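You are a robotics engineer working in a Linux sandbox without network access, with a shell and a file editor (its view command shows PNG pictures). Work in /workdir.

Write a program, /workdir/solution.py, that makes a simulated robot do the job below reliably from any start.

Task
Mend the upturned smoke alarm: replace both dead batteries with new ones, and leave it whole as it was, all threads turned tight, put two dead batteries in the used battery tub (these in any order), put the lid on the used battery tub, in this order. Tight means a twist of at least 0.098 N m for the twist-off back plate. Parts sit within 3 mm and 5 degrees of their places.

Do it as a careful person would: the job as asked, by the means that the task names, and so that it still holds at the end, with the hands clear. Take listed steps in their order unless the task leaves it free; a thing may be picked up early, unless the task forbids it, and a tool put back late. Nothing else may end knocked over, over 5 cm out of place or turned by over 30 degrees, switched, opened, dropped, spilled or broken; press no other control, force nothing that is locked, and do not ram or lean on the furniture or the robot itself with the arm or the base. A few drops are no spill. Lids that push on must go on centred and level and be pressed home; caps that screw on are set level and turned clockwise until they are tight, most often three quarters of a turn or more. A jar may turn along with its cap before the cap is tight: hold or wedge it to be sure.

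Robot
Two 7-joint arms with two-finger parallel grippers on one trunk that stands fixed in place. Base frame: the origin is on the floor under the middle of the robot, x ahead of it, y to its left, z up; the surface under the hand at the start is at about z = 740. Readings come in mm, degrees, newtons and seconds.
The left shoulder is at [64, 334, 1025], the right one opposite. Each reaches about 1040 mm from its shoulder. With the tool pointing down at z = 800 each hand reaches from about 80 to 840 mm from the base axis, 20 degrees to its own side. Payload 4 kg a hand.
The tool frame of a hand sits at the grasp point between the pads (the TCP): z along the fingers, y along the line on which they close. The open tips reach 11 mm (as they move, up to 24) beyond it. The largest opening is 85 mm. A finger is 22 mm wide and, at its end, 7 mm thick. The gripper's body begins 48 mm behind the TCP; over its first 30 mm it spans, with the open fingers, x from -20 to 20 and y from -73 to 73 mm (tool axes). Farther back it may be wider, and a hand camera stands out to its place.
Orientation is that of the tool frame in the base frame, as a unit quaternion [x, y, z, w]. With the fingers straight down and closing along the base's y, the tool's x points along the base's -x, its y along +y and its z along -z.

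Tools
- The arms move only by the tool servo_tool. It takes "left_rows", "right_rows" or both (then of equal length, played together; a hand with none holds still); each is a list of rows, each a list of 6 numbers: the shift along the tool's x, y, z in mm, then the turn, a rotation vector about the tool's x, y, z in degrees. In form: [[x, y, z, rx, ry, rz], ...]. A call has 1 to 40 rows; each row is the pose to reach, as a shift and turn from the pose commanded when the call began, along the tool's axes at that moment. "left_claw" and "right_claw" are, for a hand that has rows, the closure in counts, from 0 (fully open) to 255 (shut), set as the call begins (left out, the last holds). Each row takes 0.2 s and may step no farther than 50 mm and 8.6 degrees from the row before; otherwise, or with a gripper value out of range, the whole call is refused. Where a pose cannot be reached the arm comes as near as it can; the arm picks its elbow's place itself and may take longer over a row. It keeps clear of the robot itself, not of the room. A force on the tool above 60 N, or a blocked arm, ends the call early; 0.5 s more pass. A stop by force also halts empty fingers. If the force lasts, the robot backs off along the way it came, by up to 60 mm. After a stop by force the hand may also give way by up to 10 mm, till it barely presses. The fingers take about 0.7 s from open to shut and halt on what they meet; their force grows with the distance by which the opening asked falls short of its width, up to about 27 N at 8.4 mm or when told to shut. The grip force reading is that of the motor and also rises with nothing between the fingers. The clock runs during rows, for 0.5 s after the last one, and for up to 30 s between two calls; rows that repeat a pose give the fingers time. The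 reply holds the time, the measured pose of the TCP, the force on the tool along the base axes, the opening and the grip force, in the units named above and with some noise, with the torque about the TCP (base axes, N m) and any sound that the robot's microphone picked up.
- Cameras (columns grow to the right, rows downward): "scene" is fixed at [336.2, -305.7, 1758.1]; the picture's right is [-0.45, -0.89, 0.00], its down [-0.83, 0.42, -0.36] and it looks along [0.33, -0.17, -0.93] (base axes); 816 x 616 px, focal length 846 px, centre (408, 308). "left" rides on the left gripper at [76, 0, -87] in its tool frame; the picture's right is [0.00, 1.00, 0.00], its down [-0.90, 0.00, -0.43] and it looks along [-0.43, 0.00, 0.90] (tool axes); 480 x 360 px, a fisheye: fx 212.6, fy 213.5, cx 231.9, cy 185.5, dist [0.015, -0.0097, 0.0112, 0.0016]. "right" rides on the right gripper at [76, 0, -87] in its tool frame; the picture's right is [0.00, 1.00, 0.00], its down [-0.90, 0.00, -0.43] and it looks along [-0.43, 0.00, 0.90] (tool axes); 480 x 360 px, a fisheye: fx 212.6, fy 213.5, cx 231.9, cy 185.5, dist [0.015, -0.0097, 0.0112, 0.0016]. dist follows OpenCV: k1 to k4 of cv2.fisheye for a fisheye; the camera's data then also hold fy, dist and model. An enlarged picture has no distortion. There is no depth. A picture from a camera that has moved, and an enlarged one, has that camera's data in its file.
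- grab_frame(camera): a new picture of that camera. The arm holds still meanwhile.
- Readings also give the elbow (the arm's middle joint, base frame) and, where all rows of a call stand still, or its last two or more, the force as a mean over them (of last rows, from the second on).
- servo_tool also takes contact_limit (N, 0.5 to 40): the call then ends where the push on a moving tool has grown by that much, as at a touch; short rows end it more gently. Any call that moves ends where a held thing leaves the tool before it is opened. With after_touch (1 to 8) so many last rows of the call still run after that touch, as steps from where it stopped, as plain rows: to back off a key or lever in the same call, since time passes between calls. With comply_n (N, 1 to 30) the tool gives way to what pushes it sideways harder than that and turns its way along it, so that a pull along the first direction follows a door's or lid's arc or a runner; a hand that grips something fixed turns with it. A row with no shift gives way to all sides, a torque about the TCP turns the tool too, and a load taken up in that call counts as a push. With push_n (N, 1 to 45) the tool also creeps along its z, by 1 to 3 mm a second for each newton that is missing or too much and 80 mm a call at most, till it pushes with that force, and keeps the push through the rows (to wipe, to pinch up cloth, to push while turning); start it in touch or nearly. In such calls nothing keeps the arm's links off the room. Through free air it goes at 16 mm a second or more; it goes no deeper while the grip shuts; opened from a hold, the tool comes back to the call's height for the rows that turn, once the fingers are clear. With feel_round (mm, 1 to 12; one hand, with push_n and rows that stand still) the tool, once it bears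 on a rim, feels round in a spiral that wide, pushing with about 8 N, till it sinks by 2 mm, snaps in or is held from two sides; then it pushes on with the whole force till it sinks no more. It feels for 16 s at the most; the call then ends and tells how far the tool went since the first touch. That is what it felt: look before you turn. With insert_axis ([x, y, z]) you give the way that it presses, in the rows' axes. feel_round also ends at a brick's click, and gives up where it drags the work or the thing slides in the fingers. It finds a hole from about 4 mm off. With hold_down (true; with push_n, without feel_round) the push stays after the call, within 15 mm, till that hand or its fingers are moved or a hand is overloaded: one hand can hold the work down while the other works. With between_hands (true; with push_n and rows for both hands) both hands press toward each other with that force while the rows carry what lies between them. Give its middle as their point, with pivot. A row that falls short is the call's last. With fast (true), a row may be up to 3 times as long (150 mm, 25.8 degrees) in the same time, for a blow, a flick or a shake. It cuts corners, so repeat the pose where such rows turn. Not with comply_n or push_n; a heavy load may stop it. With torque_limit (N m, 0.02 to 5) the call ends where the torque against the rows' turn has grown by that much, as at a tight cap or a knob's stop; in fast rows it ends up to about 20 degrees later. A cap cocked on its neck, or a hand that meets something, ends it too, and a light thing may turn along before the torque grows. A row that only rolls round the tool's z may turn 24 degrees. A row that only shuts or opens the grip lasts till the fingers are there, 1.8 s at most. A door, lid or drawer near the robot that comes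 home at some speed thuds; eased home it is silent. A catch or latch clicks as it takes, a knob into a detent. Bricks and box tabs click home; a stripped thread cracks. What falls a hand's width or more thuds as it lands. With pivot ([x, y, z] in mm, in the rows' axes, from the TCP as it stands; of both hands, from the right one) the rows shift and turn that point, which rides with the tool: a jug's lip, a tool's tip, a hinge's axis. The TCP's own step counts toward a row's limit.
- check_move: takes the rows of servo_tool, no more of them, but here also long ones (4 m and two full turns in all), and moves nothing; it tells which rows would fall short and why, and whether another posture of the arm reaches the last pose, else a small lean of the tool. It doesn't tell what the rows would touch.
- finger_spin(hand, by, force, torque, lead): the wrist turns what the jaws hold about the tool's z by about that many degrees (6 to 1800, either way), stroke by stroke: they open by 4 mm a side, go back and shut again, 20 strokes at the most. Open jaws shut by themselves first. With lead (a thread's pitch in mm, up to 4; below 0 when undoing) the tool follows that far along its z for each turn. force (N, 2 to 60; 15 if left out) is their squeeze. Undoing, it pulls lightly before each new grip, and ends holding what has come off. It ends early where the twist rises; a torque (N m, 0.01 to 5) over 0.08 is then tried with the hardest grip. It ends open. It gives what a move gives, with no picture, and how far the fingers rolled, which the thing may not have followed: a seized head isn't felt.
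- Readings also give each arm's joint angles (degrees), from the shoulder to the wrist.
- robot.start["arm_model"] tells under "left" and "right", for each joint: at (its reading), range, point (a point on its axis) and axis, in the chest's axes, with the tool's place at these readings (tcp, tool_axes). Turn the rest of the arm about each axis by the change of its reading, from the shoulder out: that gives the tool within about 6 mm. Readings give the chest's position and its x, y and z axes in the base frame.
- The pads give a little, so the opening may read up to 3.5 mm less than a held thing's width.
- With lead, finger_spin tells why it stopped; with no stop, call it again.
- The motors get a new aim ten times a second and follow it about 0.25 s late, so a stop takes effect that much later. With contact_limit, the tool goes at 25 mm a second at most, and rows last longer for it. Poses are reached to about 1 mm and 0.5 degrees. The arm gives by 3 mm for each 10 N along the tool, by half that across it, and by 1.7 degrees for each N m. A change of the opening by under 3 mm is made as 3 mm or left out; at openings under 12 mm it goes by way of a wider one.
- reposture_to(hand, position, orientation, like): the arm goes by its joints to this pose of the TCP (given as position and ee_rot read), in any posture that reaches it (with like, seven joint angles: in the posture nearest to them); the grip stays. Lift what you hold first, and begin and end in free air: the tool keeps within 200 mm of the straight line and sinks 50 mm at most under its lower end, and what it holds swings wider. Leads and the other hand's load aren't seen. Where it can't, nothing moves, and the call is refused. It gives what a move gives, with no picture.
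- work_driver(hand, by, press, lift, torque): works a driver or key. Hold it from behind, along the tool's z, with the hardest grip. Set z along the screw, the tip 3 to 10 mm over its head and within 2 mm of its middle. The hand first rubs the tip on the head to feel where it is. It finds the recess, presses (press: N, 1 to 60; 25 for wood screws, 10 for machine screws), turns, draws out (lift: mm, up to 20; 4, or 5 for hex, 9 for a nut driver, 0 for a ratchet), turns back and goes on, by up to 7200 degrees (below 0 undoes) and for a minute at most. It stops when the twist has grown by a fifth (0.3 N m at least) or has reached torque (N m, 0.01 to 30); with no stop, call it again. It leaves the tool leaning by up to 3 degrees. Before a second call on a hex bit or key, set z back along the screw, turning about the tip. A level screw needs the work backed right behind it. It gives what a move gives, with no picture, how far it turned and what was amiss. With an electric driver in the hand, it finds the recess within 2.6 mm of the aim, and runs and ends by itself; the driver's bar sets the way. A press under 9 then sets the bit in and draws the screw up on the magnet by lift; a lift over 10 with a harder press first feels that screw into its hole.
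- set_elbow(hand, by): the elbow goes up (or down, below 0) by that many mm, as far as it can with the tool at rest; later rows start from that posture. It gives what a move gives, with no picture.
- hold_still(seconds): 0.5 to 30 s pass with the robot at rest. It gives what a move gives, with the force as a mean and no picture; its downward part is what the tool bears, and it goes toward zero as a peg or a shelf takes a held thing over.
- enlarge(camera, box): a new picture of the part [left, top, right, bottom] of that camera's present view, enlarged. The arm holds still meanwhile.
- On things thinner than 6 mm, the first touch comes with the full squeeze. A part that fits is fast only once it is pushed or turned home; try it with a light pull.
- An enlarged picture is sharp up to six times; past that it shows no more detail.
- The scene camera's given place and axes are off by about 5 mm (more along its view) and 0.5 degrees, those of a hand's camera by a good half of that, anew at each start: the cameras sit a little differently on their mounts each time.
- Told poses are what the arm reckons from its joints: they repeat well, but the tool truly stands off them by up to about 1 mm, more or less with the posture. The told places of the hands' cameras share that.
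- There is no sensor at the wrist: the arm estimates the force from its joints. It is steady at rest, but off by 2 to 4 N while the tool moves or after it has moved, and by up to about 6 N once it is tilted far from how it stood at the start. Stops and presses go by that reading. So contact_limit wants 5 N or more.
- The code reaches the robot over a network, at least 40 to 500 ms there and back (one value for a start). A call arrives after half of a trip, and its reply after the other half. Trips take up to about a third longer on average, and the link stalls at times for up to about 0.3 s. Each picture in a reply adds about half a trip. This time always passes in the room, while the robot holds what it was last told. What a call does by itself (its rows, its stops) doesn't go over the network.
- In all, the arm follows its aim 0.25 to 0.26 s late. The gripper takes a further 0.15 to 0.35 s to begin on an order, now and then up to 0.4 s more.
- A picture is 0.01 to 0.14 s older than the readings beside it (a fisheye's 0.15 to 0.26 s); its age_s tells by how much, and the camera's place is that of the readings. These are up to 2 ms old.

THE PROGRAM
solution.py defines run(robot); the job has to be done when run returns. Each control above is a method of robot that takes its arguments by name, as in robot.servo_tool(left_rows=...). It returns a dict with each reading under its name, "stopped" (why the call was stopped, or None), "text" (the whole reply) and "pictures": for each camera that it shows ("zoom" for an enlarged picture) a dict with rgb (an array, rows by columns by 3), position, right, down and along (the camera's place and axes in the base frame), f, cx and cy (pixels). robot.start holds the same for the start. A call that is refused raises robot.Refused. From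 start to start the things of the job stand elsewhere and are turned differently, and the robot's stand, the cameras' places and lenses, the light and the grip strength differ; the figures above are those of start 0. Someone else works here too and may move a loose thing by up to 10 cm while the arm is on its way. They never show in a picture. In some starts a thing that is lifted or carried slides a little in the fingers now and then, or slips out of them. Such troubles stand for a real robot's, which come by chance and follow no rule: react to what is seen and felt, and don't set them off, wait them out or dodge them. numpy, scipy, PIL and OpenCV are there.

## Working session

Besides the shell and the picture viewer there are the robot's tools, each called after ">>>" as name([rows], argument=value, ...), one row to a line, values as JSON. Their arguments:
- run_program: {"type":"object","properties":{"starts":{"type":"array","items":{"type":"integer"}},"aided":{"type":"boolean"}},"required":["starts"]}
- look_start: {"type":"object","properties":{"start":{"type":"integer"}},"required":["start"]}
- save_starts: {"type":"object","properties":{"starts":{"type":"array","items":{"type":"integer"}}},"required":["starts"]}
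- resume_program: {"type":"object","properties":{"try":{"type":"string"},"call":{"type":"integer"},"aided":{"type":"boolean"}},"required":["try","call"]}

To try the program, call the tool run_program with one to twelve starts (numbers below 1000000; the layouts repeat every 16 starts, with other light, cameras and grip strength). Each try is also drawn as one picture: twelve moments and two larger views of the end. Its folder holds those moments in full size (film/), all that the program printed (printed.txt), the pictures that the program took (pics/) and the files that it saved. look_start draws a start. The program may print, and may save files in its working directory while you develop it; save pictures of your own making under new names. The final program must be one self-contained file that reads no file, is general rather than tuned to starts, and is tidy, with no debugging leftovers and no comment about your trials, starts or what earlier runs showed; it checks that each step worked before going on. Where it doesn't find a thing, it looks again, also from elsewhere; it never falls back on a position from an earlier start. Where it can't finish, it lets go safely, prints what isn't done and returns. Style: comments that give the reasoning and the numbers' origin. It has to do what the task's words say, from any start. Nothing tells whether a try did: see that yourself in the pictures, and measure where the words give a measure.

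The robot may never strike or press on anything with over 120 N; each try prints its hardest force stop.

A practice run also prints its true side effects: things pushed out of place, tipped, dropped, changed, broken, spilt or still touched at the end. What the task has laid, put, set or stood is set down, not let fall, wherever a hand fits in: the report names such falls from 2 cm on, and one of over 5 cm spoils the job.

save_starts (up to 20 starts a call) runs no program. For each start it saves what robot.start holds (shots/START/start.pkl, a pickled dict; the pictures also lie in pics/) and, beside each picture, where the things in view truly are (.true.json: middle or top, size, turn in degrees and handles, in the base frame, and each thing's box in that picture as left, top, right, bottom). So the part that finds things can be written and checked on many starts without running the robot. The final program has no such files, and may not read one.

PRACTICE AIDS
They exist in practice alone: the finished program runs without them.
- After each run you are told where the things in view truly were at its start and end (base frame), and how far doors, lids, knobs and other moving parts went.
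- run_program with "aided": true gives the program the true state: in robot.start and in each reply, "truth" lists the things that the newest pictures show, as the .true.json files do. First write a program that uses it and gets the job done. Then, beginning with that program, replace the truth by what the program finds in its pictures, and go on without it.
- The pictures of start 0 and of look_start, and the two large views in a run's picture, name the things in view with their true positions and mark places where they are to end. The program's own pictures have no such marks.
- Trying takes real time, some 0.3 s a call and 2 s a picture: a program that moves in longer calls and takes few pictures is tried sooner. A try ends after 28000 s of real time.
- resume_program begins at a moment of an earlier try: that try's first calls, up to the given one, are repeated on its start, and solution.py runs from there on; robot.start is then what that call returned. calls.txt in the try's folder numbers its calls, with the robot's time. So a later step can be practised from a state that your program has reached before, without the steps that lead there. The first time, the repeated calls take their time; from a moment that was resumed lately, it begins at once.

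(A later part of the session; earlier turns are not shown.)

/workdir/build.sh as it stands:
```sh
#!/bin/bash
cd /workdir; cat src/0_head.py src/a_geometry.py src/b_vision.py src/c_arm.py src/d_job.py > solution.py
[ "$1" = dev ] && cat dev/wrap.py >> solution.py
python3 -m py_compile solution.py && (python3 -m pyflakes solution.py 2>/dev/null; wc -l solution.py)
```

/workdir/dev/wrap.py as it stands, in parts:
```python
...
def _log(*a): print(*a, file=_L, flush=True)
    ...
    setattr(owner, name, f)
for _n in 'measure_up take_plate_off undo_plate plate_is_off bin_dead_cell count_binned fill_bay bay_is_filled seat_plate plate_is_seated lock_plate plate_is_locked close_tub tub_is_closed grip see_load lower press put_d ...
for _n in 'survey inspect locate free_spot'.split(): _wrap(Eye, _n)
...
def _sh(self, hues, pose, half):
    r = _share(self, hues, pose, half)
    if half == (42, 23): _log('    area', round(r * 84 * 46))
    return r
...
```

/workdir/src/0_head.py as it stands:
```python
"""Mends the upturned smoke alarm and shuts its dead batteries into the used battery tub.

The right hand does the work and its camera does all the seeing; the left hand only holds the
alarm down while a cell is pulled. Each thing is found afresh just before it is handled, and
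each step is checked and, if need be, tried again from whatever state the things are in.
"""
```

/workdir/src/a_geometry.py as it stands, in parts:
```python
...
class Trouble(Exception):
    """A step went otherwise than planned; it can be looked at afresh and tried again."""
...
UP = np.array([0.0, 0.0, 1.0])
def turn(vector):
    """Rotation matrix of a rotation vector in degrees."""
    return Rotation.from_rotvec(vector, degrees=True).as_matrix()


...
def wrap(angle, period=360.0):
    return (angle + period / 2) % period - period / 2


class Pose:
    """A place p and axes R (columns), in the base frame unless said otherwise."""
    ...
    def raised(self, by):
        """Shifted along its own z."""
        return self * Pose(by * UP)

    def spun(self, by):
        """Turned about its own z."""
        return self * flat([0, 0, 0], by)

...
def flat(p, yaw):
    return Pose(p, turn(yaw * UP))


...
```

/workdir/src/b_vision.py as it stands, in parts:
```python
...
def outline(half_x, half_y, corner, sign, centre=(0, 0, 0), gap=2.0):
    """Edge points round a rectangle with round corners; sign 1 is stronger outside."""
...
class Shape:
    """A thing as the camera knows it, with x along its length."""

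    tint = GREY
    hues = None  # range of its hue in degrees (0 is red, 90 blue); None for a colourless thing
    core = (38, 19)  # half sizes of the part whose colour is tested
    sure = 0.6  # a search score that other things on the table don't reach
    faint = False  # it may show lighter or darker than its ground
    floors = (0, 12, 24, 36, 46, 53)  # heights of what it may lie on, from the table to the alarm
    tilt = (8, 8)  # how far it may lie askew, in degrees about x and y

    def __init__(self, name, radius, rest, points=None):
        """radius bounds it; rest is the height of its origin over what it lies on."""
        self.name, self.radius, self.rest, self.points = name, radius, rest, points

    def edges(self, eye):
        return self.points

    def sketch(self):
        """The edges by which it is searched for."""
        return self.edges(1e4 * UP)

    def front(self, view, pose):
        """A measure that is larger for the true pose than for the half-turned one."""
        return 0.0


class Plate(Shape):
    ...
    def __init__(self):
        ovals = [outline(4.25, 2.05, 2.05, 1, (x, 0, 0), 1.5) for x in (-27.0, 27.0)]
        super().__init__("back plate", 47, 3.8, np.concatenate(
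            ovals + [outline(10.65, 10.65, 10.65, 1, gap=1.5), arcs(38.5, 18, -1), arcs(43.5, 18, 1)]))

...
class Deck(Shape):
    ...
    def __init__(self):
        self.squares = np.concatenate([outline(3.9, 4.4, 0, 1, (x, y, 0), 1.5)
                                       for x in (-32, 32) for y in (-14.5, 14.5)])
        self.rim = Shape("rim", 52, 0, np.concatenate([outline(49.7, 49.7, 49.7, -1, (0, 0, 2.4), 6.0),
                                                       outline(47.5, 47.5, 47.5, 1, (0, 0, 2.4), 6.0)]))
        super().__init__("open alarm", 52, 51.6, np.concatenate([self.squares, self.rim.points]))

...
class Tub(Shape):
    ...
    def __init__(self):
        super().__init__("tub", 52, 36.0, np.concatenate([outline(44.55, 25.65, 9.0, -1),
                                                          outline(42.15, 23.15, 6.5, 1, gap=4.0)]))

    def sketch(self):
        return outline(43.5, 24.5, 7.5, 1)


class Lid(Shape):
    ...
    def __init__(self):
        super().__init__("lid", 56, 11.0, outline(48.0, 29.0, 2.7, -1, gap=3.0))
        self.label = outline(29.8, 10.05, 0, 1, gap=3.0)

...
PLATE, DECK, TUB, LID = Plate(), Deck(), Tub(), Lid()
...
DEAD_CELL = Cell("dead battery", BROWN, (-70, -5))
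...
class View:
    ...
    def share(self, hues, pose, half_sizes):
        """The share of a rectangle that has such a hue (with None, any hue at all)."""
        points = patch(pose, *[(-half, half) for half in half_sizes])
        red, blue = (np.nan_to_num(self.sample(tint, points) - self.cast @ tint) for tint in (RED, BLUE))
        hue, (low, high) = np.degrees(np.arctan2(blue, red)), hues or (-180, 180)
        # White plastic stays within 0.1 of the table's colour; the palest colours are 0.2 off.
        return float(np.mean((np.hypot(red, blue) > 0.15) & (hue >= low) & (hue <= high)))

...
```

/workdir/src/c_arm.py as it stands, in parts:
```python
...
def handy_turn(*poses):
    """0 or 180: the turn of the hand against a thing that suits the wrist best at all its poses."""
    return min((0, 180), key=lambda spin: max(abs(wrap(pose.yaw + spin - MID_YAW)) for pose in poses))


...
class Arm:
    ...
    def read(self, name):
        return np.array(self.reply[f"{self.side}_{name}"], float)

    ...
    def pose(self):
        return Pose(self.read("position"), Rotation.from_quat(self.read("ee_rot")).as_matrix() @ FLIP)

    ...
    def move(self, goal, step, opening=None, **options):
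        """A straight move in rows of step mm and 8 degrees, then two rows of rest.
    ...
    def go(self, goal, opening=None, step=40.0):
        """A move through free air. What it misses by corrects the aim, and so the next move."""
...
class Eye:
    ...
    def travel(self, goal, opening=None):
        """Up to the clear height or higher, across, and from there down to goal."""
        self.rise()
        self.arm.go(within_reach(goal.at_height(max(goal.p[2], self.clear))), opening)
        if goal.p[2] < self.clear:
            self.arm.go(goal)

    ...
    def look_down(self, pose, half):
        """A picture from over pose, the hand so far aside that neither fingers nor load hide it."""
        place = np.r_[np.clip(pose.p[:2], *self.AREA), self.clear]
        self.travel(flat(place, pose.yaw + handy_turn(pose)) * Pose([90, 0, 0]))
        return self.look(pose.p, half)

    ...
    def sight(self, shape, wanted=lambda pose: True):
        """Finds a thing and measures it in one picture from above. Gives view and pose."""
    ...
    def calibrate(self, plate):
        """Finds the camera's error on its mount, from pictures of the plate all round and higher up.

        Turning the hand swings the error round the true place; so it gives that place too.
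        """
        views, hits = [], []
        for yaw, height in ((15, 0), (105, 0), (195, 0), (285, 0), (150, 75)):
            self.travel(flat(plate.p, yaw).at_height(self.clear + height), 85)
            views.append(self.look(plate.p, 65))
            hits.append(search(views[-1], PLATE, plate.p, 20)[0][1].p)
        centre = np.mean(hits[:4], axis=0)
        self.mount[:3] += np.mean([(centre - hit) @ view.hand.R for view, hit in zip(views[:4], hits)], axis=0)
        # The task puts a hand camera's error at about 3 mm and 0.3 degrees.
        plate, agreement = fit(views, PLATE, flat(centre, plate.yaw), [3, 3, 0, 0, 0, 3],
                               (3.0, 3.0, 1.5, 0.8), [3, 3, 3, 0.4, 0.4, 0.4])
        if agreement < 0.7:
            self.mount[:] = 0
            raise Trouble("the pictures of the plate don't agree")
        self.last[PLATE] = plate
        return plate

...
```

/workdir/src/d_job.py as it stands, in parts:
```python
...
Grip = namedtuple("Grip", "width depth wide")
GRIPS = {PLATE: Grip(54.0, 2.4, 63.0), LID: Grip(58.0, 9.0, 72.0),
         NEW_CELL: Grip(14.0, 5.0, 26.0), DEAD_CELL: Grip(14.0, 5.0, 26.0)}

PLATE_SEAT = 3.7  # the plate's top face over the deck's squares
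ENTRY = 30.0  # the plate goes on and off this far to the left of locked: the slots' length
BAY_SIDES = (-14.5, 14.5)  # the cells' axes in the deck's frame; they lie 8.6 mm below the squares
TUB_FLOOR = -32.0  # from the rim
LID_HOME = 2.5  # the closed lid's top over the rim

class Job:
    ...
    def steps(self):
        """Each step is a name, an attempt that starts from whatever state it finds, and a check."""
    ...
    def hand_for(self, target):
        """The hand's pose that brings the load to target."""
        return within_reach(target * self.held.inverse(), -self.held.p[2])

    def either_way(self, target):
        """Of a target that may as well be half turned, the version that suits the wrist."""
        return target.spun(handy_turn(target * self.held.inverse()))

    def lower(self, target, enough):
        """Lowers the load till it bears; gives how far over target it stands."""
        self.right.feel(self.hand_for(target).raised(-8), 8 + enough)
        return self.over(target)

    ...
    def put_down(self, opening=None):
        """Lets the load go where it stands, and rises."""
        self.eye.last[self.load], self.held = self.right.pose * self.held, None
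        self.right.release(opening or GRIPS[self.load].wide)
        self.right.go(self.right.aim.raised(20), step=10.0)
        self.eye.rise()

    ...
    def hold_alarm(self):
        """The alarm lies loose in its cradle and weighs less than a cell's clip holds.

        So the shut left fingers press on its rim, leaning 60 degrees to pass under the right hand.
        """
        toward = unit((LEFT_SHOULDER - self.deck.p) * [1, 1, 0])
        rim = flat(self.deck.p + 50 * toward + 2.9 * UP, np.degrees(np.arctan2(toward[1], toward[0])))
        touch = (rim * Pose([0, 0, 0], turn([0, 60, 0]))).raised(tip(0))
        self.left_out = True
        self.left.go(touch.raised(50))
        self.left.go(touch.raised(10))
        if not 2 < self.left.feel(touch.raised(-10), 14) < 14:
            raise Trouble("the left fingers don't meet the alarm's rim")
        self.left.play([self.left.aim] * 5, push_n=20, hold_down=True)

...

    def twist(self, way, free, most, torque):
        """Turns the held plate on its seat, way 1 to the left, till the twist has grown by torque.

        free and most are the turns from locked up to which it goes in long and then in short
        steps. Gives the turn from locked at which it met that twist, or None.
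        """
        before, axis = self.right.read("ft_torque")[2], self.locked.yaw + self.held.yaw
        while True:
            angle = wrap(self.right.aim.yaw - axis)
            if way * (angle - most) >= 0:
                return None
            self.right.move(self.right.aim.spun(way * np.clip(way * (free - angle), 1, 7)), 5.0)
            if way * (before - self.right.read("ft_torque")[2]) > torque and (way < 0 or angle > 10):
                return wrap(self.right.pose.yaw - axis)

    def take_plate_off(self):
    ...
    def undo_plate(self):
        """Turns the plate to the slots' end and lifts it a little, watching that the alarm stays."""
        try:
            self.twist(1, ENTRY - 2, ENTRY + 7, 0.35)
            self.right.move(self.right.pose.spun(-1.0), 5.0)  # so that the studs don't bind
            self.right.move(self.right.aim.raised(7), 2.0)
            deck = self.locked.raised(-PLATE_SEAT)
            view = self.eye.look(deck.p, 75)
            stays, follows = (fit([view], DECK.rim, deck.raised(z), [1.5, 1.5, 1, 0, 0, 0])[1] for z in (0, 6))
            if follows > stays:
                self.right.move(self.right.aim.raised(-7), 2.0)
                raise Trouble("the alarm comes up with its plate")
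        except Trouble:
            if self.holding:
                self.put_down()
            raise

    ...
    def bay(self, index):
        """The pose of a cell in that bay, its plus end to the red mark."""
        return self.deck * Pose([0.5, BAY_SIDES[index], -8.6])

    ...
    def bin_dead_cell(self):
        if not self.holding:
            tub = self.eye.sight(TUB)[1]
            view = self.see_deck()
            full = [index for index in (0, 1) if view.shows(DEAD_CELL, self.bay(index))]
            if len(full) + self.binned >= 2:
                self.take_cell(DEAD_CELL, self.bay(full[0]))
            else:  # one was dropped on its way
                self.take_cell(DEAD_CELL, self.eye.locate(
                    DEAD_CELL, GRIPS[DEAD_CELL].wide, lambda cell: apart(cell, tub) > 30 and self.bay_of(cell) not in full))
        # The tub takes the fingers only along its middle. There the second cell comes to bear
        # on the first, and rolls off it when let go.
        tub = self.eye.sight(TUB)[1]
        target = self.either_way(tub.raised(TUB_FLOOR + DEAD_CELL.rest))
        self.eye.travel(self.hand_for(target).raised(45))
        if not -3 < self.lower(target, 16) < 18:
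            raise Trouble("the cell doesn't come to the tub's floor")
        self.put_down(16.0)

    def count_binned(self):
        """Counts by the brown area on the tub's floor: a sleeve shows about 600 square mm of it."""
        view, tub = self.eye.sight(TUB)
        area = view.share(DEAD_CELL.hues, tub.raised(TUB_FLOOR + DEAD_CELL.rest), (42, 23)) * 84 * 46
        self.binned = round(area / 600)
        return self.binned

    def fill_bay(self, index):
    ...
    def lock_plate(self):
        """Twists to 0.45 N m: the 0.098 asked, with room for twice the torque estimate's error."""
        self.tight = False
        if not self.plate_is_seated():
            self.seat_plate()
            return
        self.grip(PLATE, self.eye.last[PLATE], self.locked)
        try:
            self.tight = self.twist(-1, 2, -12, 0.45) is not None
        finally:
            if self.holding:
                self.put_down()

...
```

View /workdir/v.png

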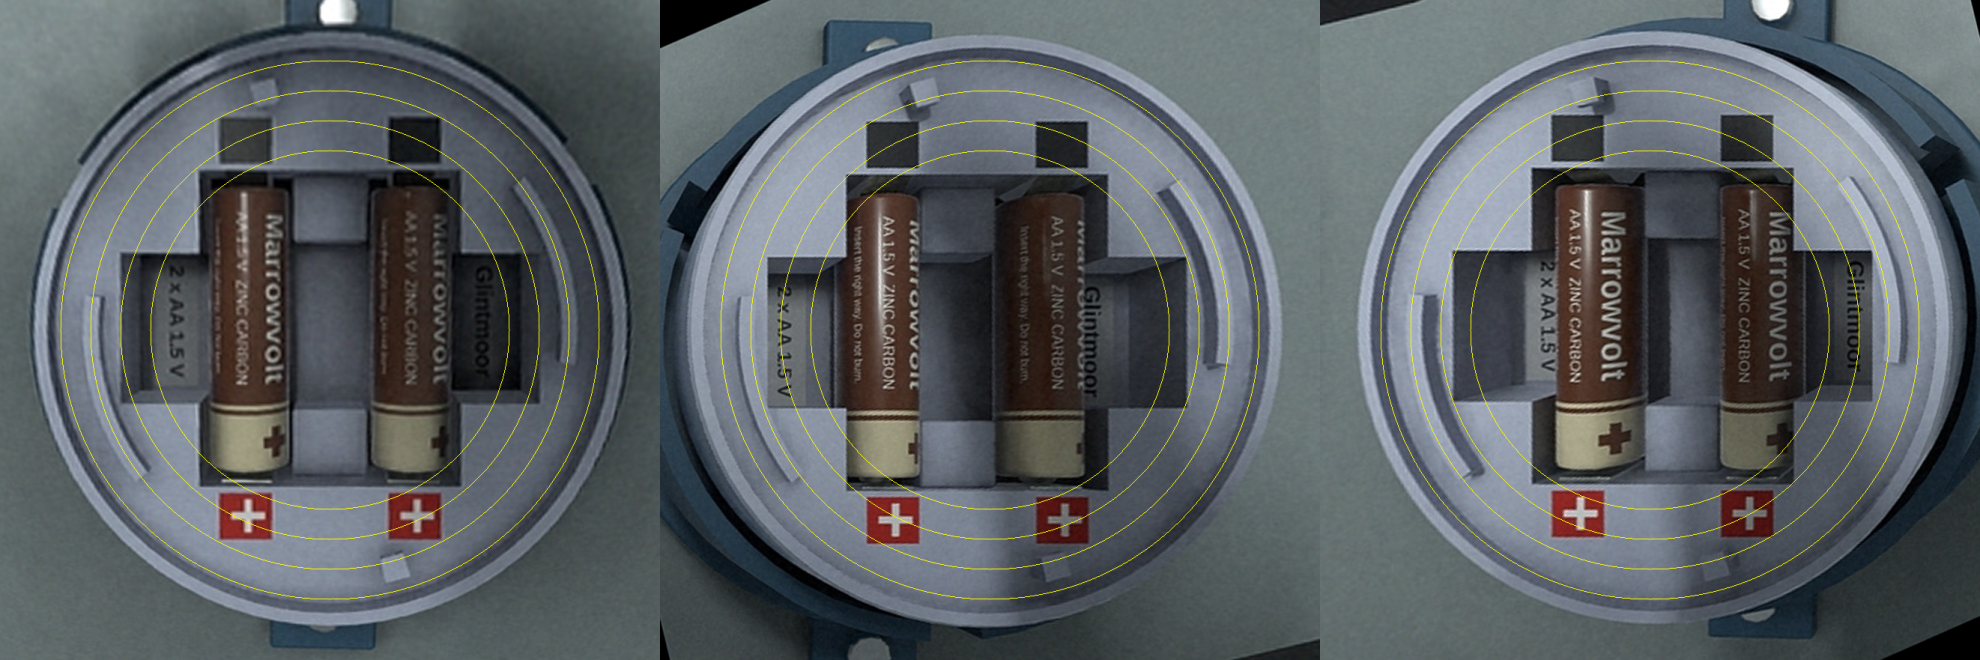

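```bash
cd /workdir && sed -n 120,162p runs/019_start33/log.txt | cut -c1-190; sed -n 184,225p runs/019_start33/log.txt | cut -c1-190
```

```text
> take_cell dead battery [ 635.8 -421.6  783.6] y-88.8 l[0. 0.]
      #73 t127 r [ 649.9 -420.9  850.1] y91.3 F [-1.2  0.3  0.9] Tz -0.01 op 18.4 {'right_claw': 201}  
> hold_alarm
      #74 t131 l [ 580.1 -330.   831.4] y127.8 F [-1.6  3.   1.8] Tz 0.2 op 0.0   
      #75 t132 l [ 601.2 -358.6  811.7] y127.8 F [-1.6  3.5  1.3] Tz 0.22 op 0.0   
> feel [ 612.1 -371.5  802.2] y127.8 l[-47.4 -36.8] 14
      #76 t134 l [ 608.1 -366.3  807. ] y127.8 F [-2.4  4.3  3. ] Tz 0.14 op 0.0 {'contact_limit': 6} (left hand): the force on the tool changed by as much 
<  feel 8.12
      #77 t136 l [ 608.5 -366.5  806.7] y127.7 F [-10.3  15.6   9. ] Tz 0.16 op 0.0 {'push_n': 20, 'hold_down': True}  
      #78 view 20
    fit open alarm 1 [ 651.3 -421.8  792.2] y-89.5 l[0. 0.] q0.71  TRUE d=[ 0.3 -1.8 21.2] dy=-0.5 tilt 0
> grip dead battery [ 636.8 -422.4  783.6] y-89.5 l[0. 0.] None 17.50 [-0.  3. -0.]
      #79 t138 r [ 638.6 -421.7  850.9] y90.4 F [ 0.5 -0.5  0.4] Tz -0.07 op 18.4 {'right_claw': 201}  
      #80 t139 r [ 638.8 -422.3  820.9] y90.4 F [-0.2 -0.4  0.7] Tz 0.14 op 18.4   
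> feel [ 637.8 -422.4  803. ] y90.5 l[-0.  3.] 2.00
      #81 t142 r [ 637.6 -422.4  803.5] y90.4 F [ 1.  -0.2  1.7] Tz 0.0 op 18.4 {'contact_limit': 6}  
<  feel 0.47
      #82 t144 r [ 637.1 -422.3  803.1] y90.4 F [-1.8  1.   2.9] Tz 0.0 op 13.9 {'right_claw': 255}  
   held [ -0.1   0.  -19.5] y180.0 l[0.  0.1]  TRUE d=[ 0.  -1.4  0.6] dy=-0.6 tilt 0
      #83 t147 r [ 638.1 -423.3  814.6] y90.4 F [ 1.1  0.  -1.7] Tz -0.27 op 13.9   heard: pop
      #84 t149 r [ 637.6 -423.2  850.1] y90.4 F [-1.  -0.8  0.2] Tz -0.02 op 13.9   
      #85 t150 l [ 584.5 -335.9  828.1] y127.8 F [0.9 0.4 1.4] Tz 0.04 op 0.0   
      #86 t152 l [ 581.9 -333.1  832.2] y127.8 F [-0.9  0.9  0.3] Tz 0.17 op 0.0   
      #87 t156 l [ 377.4  101.4 1039.3] y129.8 F [-0.9 -0.1  0. ] Tz 0.01 op 0.0 {'left_claw': 255}  
      #88 t157 l [ 375.8   99.4 1040.5] y129.8 F [-0.6  1.5 -0.3] Tz -0.06 op 0.0 {'left_claw': 255}  
> inspect tub [ 573.9 -245.1  776.6] y63.0 l[0. 0.] 
      #89 t160 r [ 614.8 -164.2  850. ] y63.2 F [ 0.6 -0.9  0.4] Tz -0.04 op 13.9   
      #90 view 21
<  inspect ( [ 572.6 -246.4  776.6] y63.0 l[0. 0.])
    fit tub 1 [ 572.5 -246.1  776.6] y62.7 l[0. 0.] q0.88  TRUE d=[-0.5 -1.1 18.6] dy=179.7 tilt 0
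      #91 t163 r [ 572.3 -245.9  849.9] y62.7 F [1.  1.1 0. ] Tz -0.12 op 13.9   
      #92 t165 r [ 572.5 -247.   815.8] y62.7 F [ 1.1 -0.7  1.5] Tz 0.05 op 13.9   
> lower [ 572.5 -246.1  751.6] y-117.3 l[0. 0.] 16
> feel [ 572.5 -246.   763.1] y62.7 l[ 0.1 -0. ] 24
      #93 t169 r [ 572.7 -246.   770.9] y62.7 F [ 0.3 -0.7  1.6] Tz 0.1 op 13.9 {'contact_limit': 6}  (right hand): the force on the tool changed by as mu 
<  feel 7.81
<  lower -0.19
> put_down 16.00
      #94 t170 r [ 572.8 -245.9  770.9] y62.7 F [ 0.3 -0.5  1.6] Tz 0.1 op 13.9   
      #95 t173 r [ 571.9 -246.1  770.7] y62.8 F [-0.2  0.6  1.6] Tz 0.05 op 16.7 {'right_claw': 206}  
      #96 t174 r [ 572.  -246.   770.7] y62.8 F [-0.1  0.6  1.5] Tz 0.05 op 16.7   
      #97 t175 r [ 572.4 -245.9  791.1] y62.8 F [-1.4  1.   0. ] Tz -0.22 op 16.7   
      #98 t177 r [ 572.2 -246.7  851.2] y62.8 F [-0.2 -0.9 -0.4] Tz -0.23 op 16.7   
> hold_alarm
      #106 t190 l [ 580.7 -331.4  832.2] y127.9 F [-1.3  3.9  0.6] Tz 0.15 op 0.0   
      #107 t191 l [ 601.4 -358.7  812.6] y127.9 F [-1.1  4.5  0.7] Tz 0.13 op 0.0   
> feel [ 612.5 -372.2  802.2] y127.8 l[-47.4 -36.8] 14
      #108 t193 l [ 607.  -366.7  806.3] y127.8 F [-2.5  3.8  3.1] Tz 0.22 op 0.0 {'contact_limit': 6} (left hand): the force on the tool changed by as much 
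<  feel 8.75
      #109 t195 l [ 607.3 -367.   806.1] y127.7 F [-11.4  15.4   9.2] Tz 0.24 op 0.0 {'push_n': 20, 'hold_down': True}  
      #110 view 25
    fit open alarm 1 [ 651.3 -421.7  792.2] y-89.7 l[0. 0.] q0.71  TRUE d=[ 0.3 -1.7 21.2] dy=-0.7 tilt 0
> grip dead battery [ 665.8 -422.1  783.6] y-89.7 l[0. 0.] None 17.50 [ 0. -3.  0.]
      #111 t197 r [ 662.7 -421.9  851.4] y90.3 F [-1.1  0.5  0. ] Tz 0.0 op 16.7 {'right_claw': 201}  
      #112 t198 r [ 663.7 -422.   821.2] y90.3 F [-0.7 -0.7  1.6] Tz 0.09 op 16.7   
> feel [ 664.8 -422.1  803. ] y90.3 l[ 0. -3.] 2.00
      #113 t201 r [ 664.4 -422.5  814. ] y90.3 F [-1.6 -0.4  2.7] Tz 0.04 op 16.7 {'contact_limit': 6} (right hand): the force on the tool changed by as muc 
      #114 t202 r [ 664.  -421.8  816.3] y90.3 F [-1.2  0.2 -1. ] Tz -0.11 op 16.7   
      #115 t204 r [ 664.  -421.8  802.3] y90.3 F [-1.1 -0.3  1.3] Tz 0.02 op 16.7 {'contact_limit': 6}  
<  feel -0.68
      #116 t207 r [ 664.5 -421.8  802.9] y90.3 F [-0.3 -0.1  1.2] Tz -0.17 op 13.9 {'right_claw': 255}  
   held [ -0.2   0.  -19.4] y180.0 l[ 0.  -0.2]  TRUE d=[ 0.4 -1.1  0.5] dy=-0.7 tilt 0
      #117 t210 r [ 664.1 -421.4  813.9] y90.3 F [ 0.1 -1.1 -1.9] Tz -0.25 op 13.9   heard: pop
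      #118 t211 r [ 664.3 -421.4  849.1] y90.3 F [-0.3  0.6  0.6] Tz 0.02 op 13.9   
      #119 t213 l [ 584.  -336.6  829.3] y127.9 F [1.2 2.9 0.3] Tz -0.2 op 0.0   
      #120 t214 l [ 581.  -332.1  830.7] y127.3 F [0.5 2.1 0.7] Tz -0.09 op 0.0   
      #121 t218 l [ 376.9   99.9 1040.8] y129.9 F [ 0.2 -2.  -1.2] Tz 0.11 op 0.0 {'left_claw': 255}  
> inspect tub [ 572.5 -246.1  776.6] y62.7 l[0. 0.] 
      #122 t222 r [ 613.9 -166.9  849.9] y62.9 F [ 0.1  0.  -0.9] Tz -0.07 op 13.9   
      #123 view 26
<  inspect ( [ 572.5 -246.1  776.6] y63.0 l[0. 0.])
    fit tub 1 [ 572.5 -245.9  776.6] y62.8 l[0. 0.] q0.81  TRUE d=[-0.5 -0.9 18.6] dy=179.8 tilt 0
      #124 t224 r [ 572.4 -245.5  849.8] y62.9 F [-0.4  0.   0.3] Tz -0.07 op 13.9   
      #125 t226 r [ 572.5 -245.3  815.8] y62.5 F [-0.9 -0.6  0.2] Tz 0.09 op 13.9   
> lower [ 572.5 -245.9  751.6] y-117.2 l[0. 0.] 16
> feel [ 572.7 -245.6  762.9] y62.8 l[-0.2  0.1] 24
      #126 t230 r [ 573.9 -246.2  784.7] y62.5 F [-1.3  0.   0.8] Tz 0.09 op 13.9 {'contact_limit': 6}  (right hand): the force on the tool changed by as mu 
<  feel 21.76
<  lower 13.76
> put_down 16.00
      #127 t231 r [ 572.4 -245.6  784.8] y62.5 F [0.1 0.6 0.9] Tz 0.02 op 13.9   
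      #128 t232 r [ 572.4 -245.6  784.7] y62.5 F [ 0.7 -0.7 -0.2] Tz -0.06 op 16.7 {'right_claw': 206}  
      #129 t234 r [ 572.4 -245.6  784.8] y62.5 F [ 0.6 -0.7 -0.2] Tz -0.05 op 16.7   
      #130 t236 r [ 573.  -245.4  804.4] y62.5 F [-0.2  0.7 -0.9] Tz -0.25 op 16.7   
      #131 t237 r [ 573.1 -245.5  850.3] y62.5 F [-1.4 -0.4  0.5] Tz -0.23 op 16.7   
```

```bash
cd /workdir && python3 - <<'E'
def sub(f,pairs):
    s=open(f).read()
    for a,b in pairs:
        assert s.count(a)==1,(f,a,s.count(a))
        s=s.replace(a,b)
    open(f,'w').write(s)
open('dev/sub.py','w').write('''def sub(f,pairs):
    s=open(f).read()
    for a,b in pairs:
        assert s.count(a)==1,(f,a,s.count(a))
        s=s.replace(a,b)
    open(f,'w').write(s)
''')
sub('src/b_vision.py',[
("floors = (0, 12, 24, 36, 46, 53)","floors = (0, 13, 26, 38, 51)"),
('"back plate", 47, 3.8','"back plate", 47, 5.0'),
("outline(3.9, 4.4, 0, 1, (x, y, 0), 1.5)","outline(3.95, 4.45, 0, 1, (x, y, 0), 1.5)"),
("for x in (-32, 32) for y in (-14.5, 14.5)])","for x in (-32.2, 32.2) for y in (-14.6, 14.6)])"),
("outline(49.7, 49.7, 49.7, -1, (0, 0, 2.4), 6.0)","outline(49.9, 49.9, 49.9, -1, (0, 0, 2.7), 6.0)"),
("outline(47.5, 47.5, 47.5, 1, (0, 0, 2.4), 6.0)","outline(47.7, 47.7, 47.7, 1, (0, 0, 2.7), 6.0)"),
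('"open alarm", 52, 51.6','"open alarm", 52, 50.6'),
('"tub", 52, 36.0, np.concatenate([outline(44.55, 25.65, 9.0, -1),','"tub", 52, 35.2, np.concatenate([outline(44.85, 25.85, 9.0, -1),'),
("outline(42.15, 23.15, 6.5, 1, gap=4.0)","outline(42.45, 23.3, 6.5, 1, gap=4.0)"),
("outline(43.5, 24.5, 7.5, 1)","outline(43.7, 24.6, 7.5, 1)"),
("outline(48.0, 29.0, 2.7, -1, gap=3.0)","outline(48.2, 29.1, 2.7, -1, gap=3.0)"),
("outline(29.8, 10.05, 0, 1, gap=3.0)","outline(29.9, 10.1, 0, 1, gap=3.0)"),
])
sub('src/c_arm.py',[
("""        self.travel(flat(place, pose.yaw + handy_turn(pose)) * Pose([90, 0, 0]))
""","""        # Small changes of the opening are dropped, so empty jaws wait at 45 mm, far from any grip's.
        self.travel(flat(place, pose.yaw + handy_turn(pose)) * Pose([90, 0, 0]), None if self.arm.width else 45)
"""),
("""        centre = np.mean(hits[:4], axis=0)
""","""        views.append(self.look_down(plate, 65))
        centre = np.mean(hits[:4], axis=0)
"""),
("from pictures of the plate all round and higher up.","from pictures of the plate all round and from above."),
])
sub('src/d_job.py',[
("Grip(54.0, 2.4, 63.0)","Grip(54.0, 3.2, 63.0)"),
("PLATE_SEAT = 3.7 ","PLATE_SEAT = 5.4 "),
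("BAY_SIDES = (-14.5, 14.5)  # the cells' axes in the deck's frame; they lie 8.6 mm below the squares","BAY_SIDES = (-14.6, 14.6)  # the cells' axes in the deck's frame; they lie 7.5 mm below the squares"),
("TUB_FLOOR = -32.0 ","TUB_FLOOR = -31.2 "),
("LID_HOME = 2.5 ","LID_HOME = 3.3 "),
("50 * toward + 2.9 * UP","50 * toward + 4.5 * UP"),
("Pose([0.5, BAY_SIDES[index], -8.6])","Pose([0, BAY_SIDES[index], -7.5])"),
('''    def twist(self, way, free, most, torque):
        """Turns the held plate on its seat, way 1 to the left, till the twist has grown by torque.

        free and most are the turns from locked up to which it goes in long and then in short
        steps. Gives the turn from locked at which it met that twist, or None.
        """
        before, axis = self.right.read("ft_torque")[2], self.locked.yaw + self.held.yaw
        while True:
            angle = wrap(self.right.aim.yaw - axis)
            if way * (angle - most) >= 0:
                return None
            self.right.move(self.right.aim.spun(way * np.clip(way * (free - angle), 1, 7)), 5.0)
            if way * (before - self.right.read("ft_torque")[2]) > torque and (way < 0 or angle > 10):
                return wrap(self.right.pose.yaw - axis)
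''','''    def plate_angle(self):
        """How far the held plate is turned to the left of locked."""
        return wrap((self.right.aim * self.held).yaw - self.locked.yaw)
'''),
('''        """Turns the plate to the slots' end and lifts it a little, watching that the alarm stays."""
        try:
            self.twist(1, ENTRY - 2, ENTRY + 7, 0.35)
            self.right.move(self.right.pose.spun(-1.0), 5.0)  # so that the studs don't bind
''','''        """Turns the plate past the slots' end and lifts it a little, watching that the alarm stays."""
        try:
            self.right.move(self.right.aim.spun(max(ENTRY + 5 - self.plate_angle(), 3)), 5.0)
'''),
('''        # The tub takes the fingers only along its middle. There the second cell comes to bear
        # on the first, and rolls off it when let go.
        tub = self.eye.sight(TUB)[1]
        target = self.either_way(tub.raised(TUB_FLOOR + DEAD_CELL.rest))
        self.eye.travel(self.hand_for(target).raised(45))
        if not -3 < self.lower(target, 16) < 18:
            raise Trouble("the cell doesn't come to the tub's floor")
        self.put_down(16.0)

    def count_binned(self):
        """Counts by the brown area on the tub's floor: a sleeve shows about 600 square mm of it."""
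        view, tub = self.eye.sight(TUB)
        area = view.share(DEAD_CELL.hues, tub.raised(TUB_FLOOR + DEAD_CELL.rest), (42, 23)) * 84 * 46
        self.binned = round(area / 600)
        return self.binned
''','''        # The fingers pass the tub's rim only along its middle. Leaning 8 degrees about that line
        # brings the cell 3.5 mm toward the emptier side, where it rolls off any that it bears on.
        view, tub = self.eye.sight(TUB)
        side = min((-1, 1), key=lambda side: self.brown_area(view, tub, side))
        target = self.either_way((tub * Pose([0, 0, 0], turn([8 * side, 0, 0]))).raised(TUB_FLOOR + DEAD_CELL.rest))
        self.eye.travel(self.hand_for(target).raised(45))
        if not -3 < self.lower(target, 16) < 18:
            raise Trouble("the cell doesn't come to the tub's floor")
        self.put_down(16.0)
        self.binned += 1

    @staticmethod
    def brown_area(view, tub, side):
        """The square mm of dead cells' sleeves that show in one half of the tub."""
        half = tub * Pose([0, 11.5 * side, TUB_FLOOR + DEAD_CELL.rest])
        return view.share(DEAD_CELL.hues, half, (42, 11.5)) * 84 * 23

    def count_binned(self):
        """A sleeve shows about 650 square mm; but one cell may hide another that was let go there."""
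        view, tub = self.eye.sight(TUB)
        seen = round(sum(self.brown_area(view, tub, side) for side in (-1, 1)) / 650)
        self.binned = max(seen, self.binned) if seen else 0
        return self.binned
'''),
('''        try:
            self.tight = self.twist(-1, 2, -12, 0.45) is not None
''','''        before = self.right.read("ft_torque")[2]
        try:
            while not self.tight and self.plate_angle() > -12:  # in single degrees from 2 before locked
                self.right.move(self.right.aim.spun(-np.clip(self.plate_angle() - 2, 1, 7)), 5.0)
                self.tight = self.right.read("ft_torque")[2] - before > 0.45
'''),
])
sub('dev/wrap.py',[("hold_alarm twist take_cell","hold_alarm take_cell"),("if half == (42, 23): _log('    area', round(r * 84 * 46))","if half == (42, 11.5): _log('    area', round(r * 84 * 23))")])
E
./build.sh dev
```

```text
1198 solution.py
```

>>> run_program(starts=[33], aided=true)

```text
start 33: the program ran to its end; ended at 1231 s after 777 calls; force stops 0; side effects: none; picture: runs/022_start33/film.png
truly, at the start (base frame, mm): fresh battery middle [583.0, -548.0, 751.0], turned -97.0 degrees; fresh battery middle [631.0, -555.0, 751.0], turned 83.0 degrees; twist-off back plate middle [650.0, -420.0, 795.0], turned -90.0 degrees; dead battery middle [665.0, -421.0, 783.0], turned -90.0 degrees; used battery tub top [573.0, -245.0, 744.0], turned -117.0 degrees; used battery tub middle [573.0, -245.0, 758.0], turned -117.0 degrees; orange terminal plug middle [546.0, -41.0, 756.0], turned -90.0 degrees; white terminal plug middle [546.0, 11.0, 756.0], turned -90.0 degrees; yellow terminal plug middle [546.0, -93.0, 756.0], turned -90.0 degrees; blue terminal plug middle [546.0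, 63.0, 756.0], turned -90.0 degrees; red fuse carrier middle [604.0, -41.0, 756.0], turned -90.0 degrees; grey relay middle [604.0, 11.0, 758.0], turned -90.0 degrees; red fuse carrier middle [604.0, -93.0, 756.0], turned -90.0 degrees; grey relay middle [604.0, 63.0, 758.0], turned -90.0 degrees; small clear tray middle [607.0, -551.0, 746.0], turned -97.0 degrees; upturned smoke alarm middle [650.0, -420.0, 771.0], turned -90.0 degrees
truly, at the end (base frame, mm): fresh battery middle [636.0, -420.0, 783.0], turned -90.0 degrees; fresh battery middle [665.0, -421.0, 784.0], turned -90.0 degrees; twist-off back plate middle [511.0, -420.0, 744.0], turned -90.0 degrees; dead battery middle [579.0, -249.0, 751.0], turned -117.0 degrees; dead battery middle [561.0, -239.0, 751.0], turned -118.0 degrees; used battery tub top [575.0, -246.0, 744.0], turned -117.0 degrees; used battery tub middle [575.0, -246.0, 758.0], turned -117.0 degrees; yellow terminal plug middle [546.0, -93.0, 756.0], turned -90.0 degrees; red fuse carrier middle [604.0, -93.0, 756.0], turned -90.0 degrees; orange terminal plug middle [546.0, -41.0, 756.0], turned -90.0 degrees; red fuse carrier middle [604.0, -41.0, 756.0], turned -90.0 degrees; wing nut middle [662.0, -93.0, 755.0], turned -90.0 degrees; white terminal plug middle [546.0, 11.0, 756.0], turned -90.0 degrees; grey relay middle [604.0, 11.0, 758.0], turned -90.0 degrees; brass thumb nut middle [662.0, -41.0, 753.0], turned -90.0 degrees; green tub lid middle [709.0, -247.0, 745.0], turned -58.0 degrees
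While trying to fit the second new battery: the open alarm is nowhere to be seen
While trying to fit the second new battery: the fingers don't get down beside the new battery
While trying to fit the second new battery: the open alarm is nowhere to be seen
While trying to fit the second new battery: two pictures of the new battery don't agree
While trying to fit the second new battery: the open alarm is nowhere to be seen
While trying to fit the second new battery: two pictures of the new battery don't agree
While trying to fit the second new battery: the open alarm is nowhere to be seen
While trying to fit the second new battery: the fingers don't get down beside the new battery
While trying to fit the second new battery: the open alarm is nowhere to be seen
While trying to fit the second new battery: two pictures of the new battery don't agree
While trying to fit the second new battery: the open alarm is nowhere to be seen
While trying to fit the second new battery: two pictures of the new battery don't agree
While trying to fit the second new battery: the open alarm is nowhere to be seen
Not done: fit the second new battery; set the back plate on; twist the back plate tight; put the lid on the tub
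```

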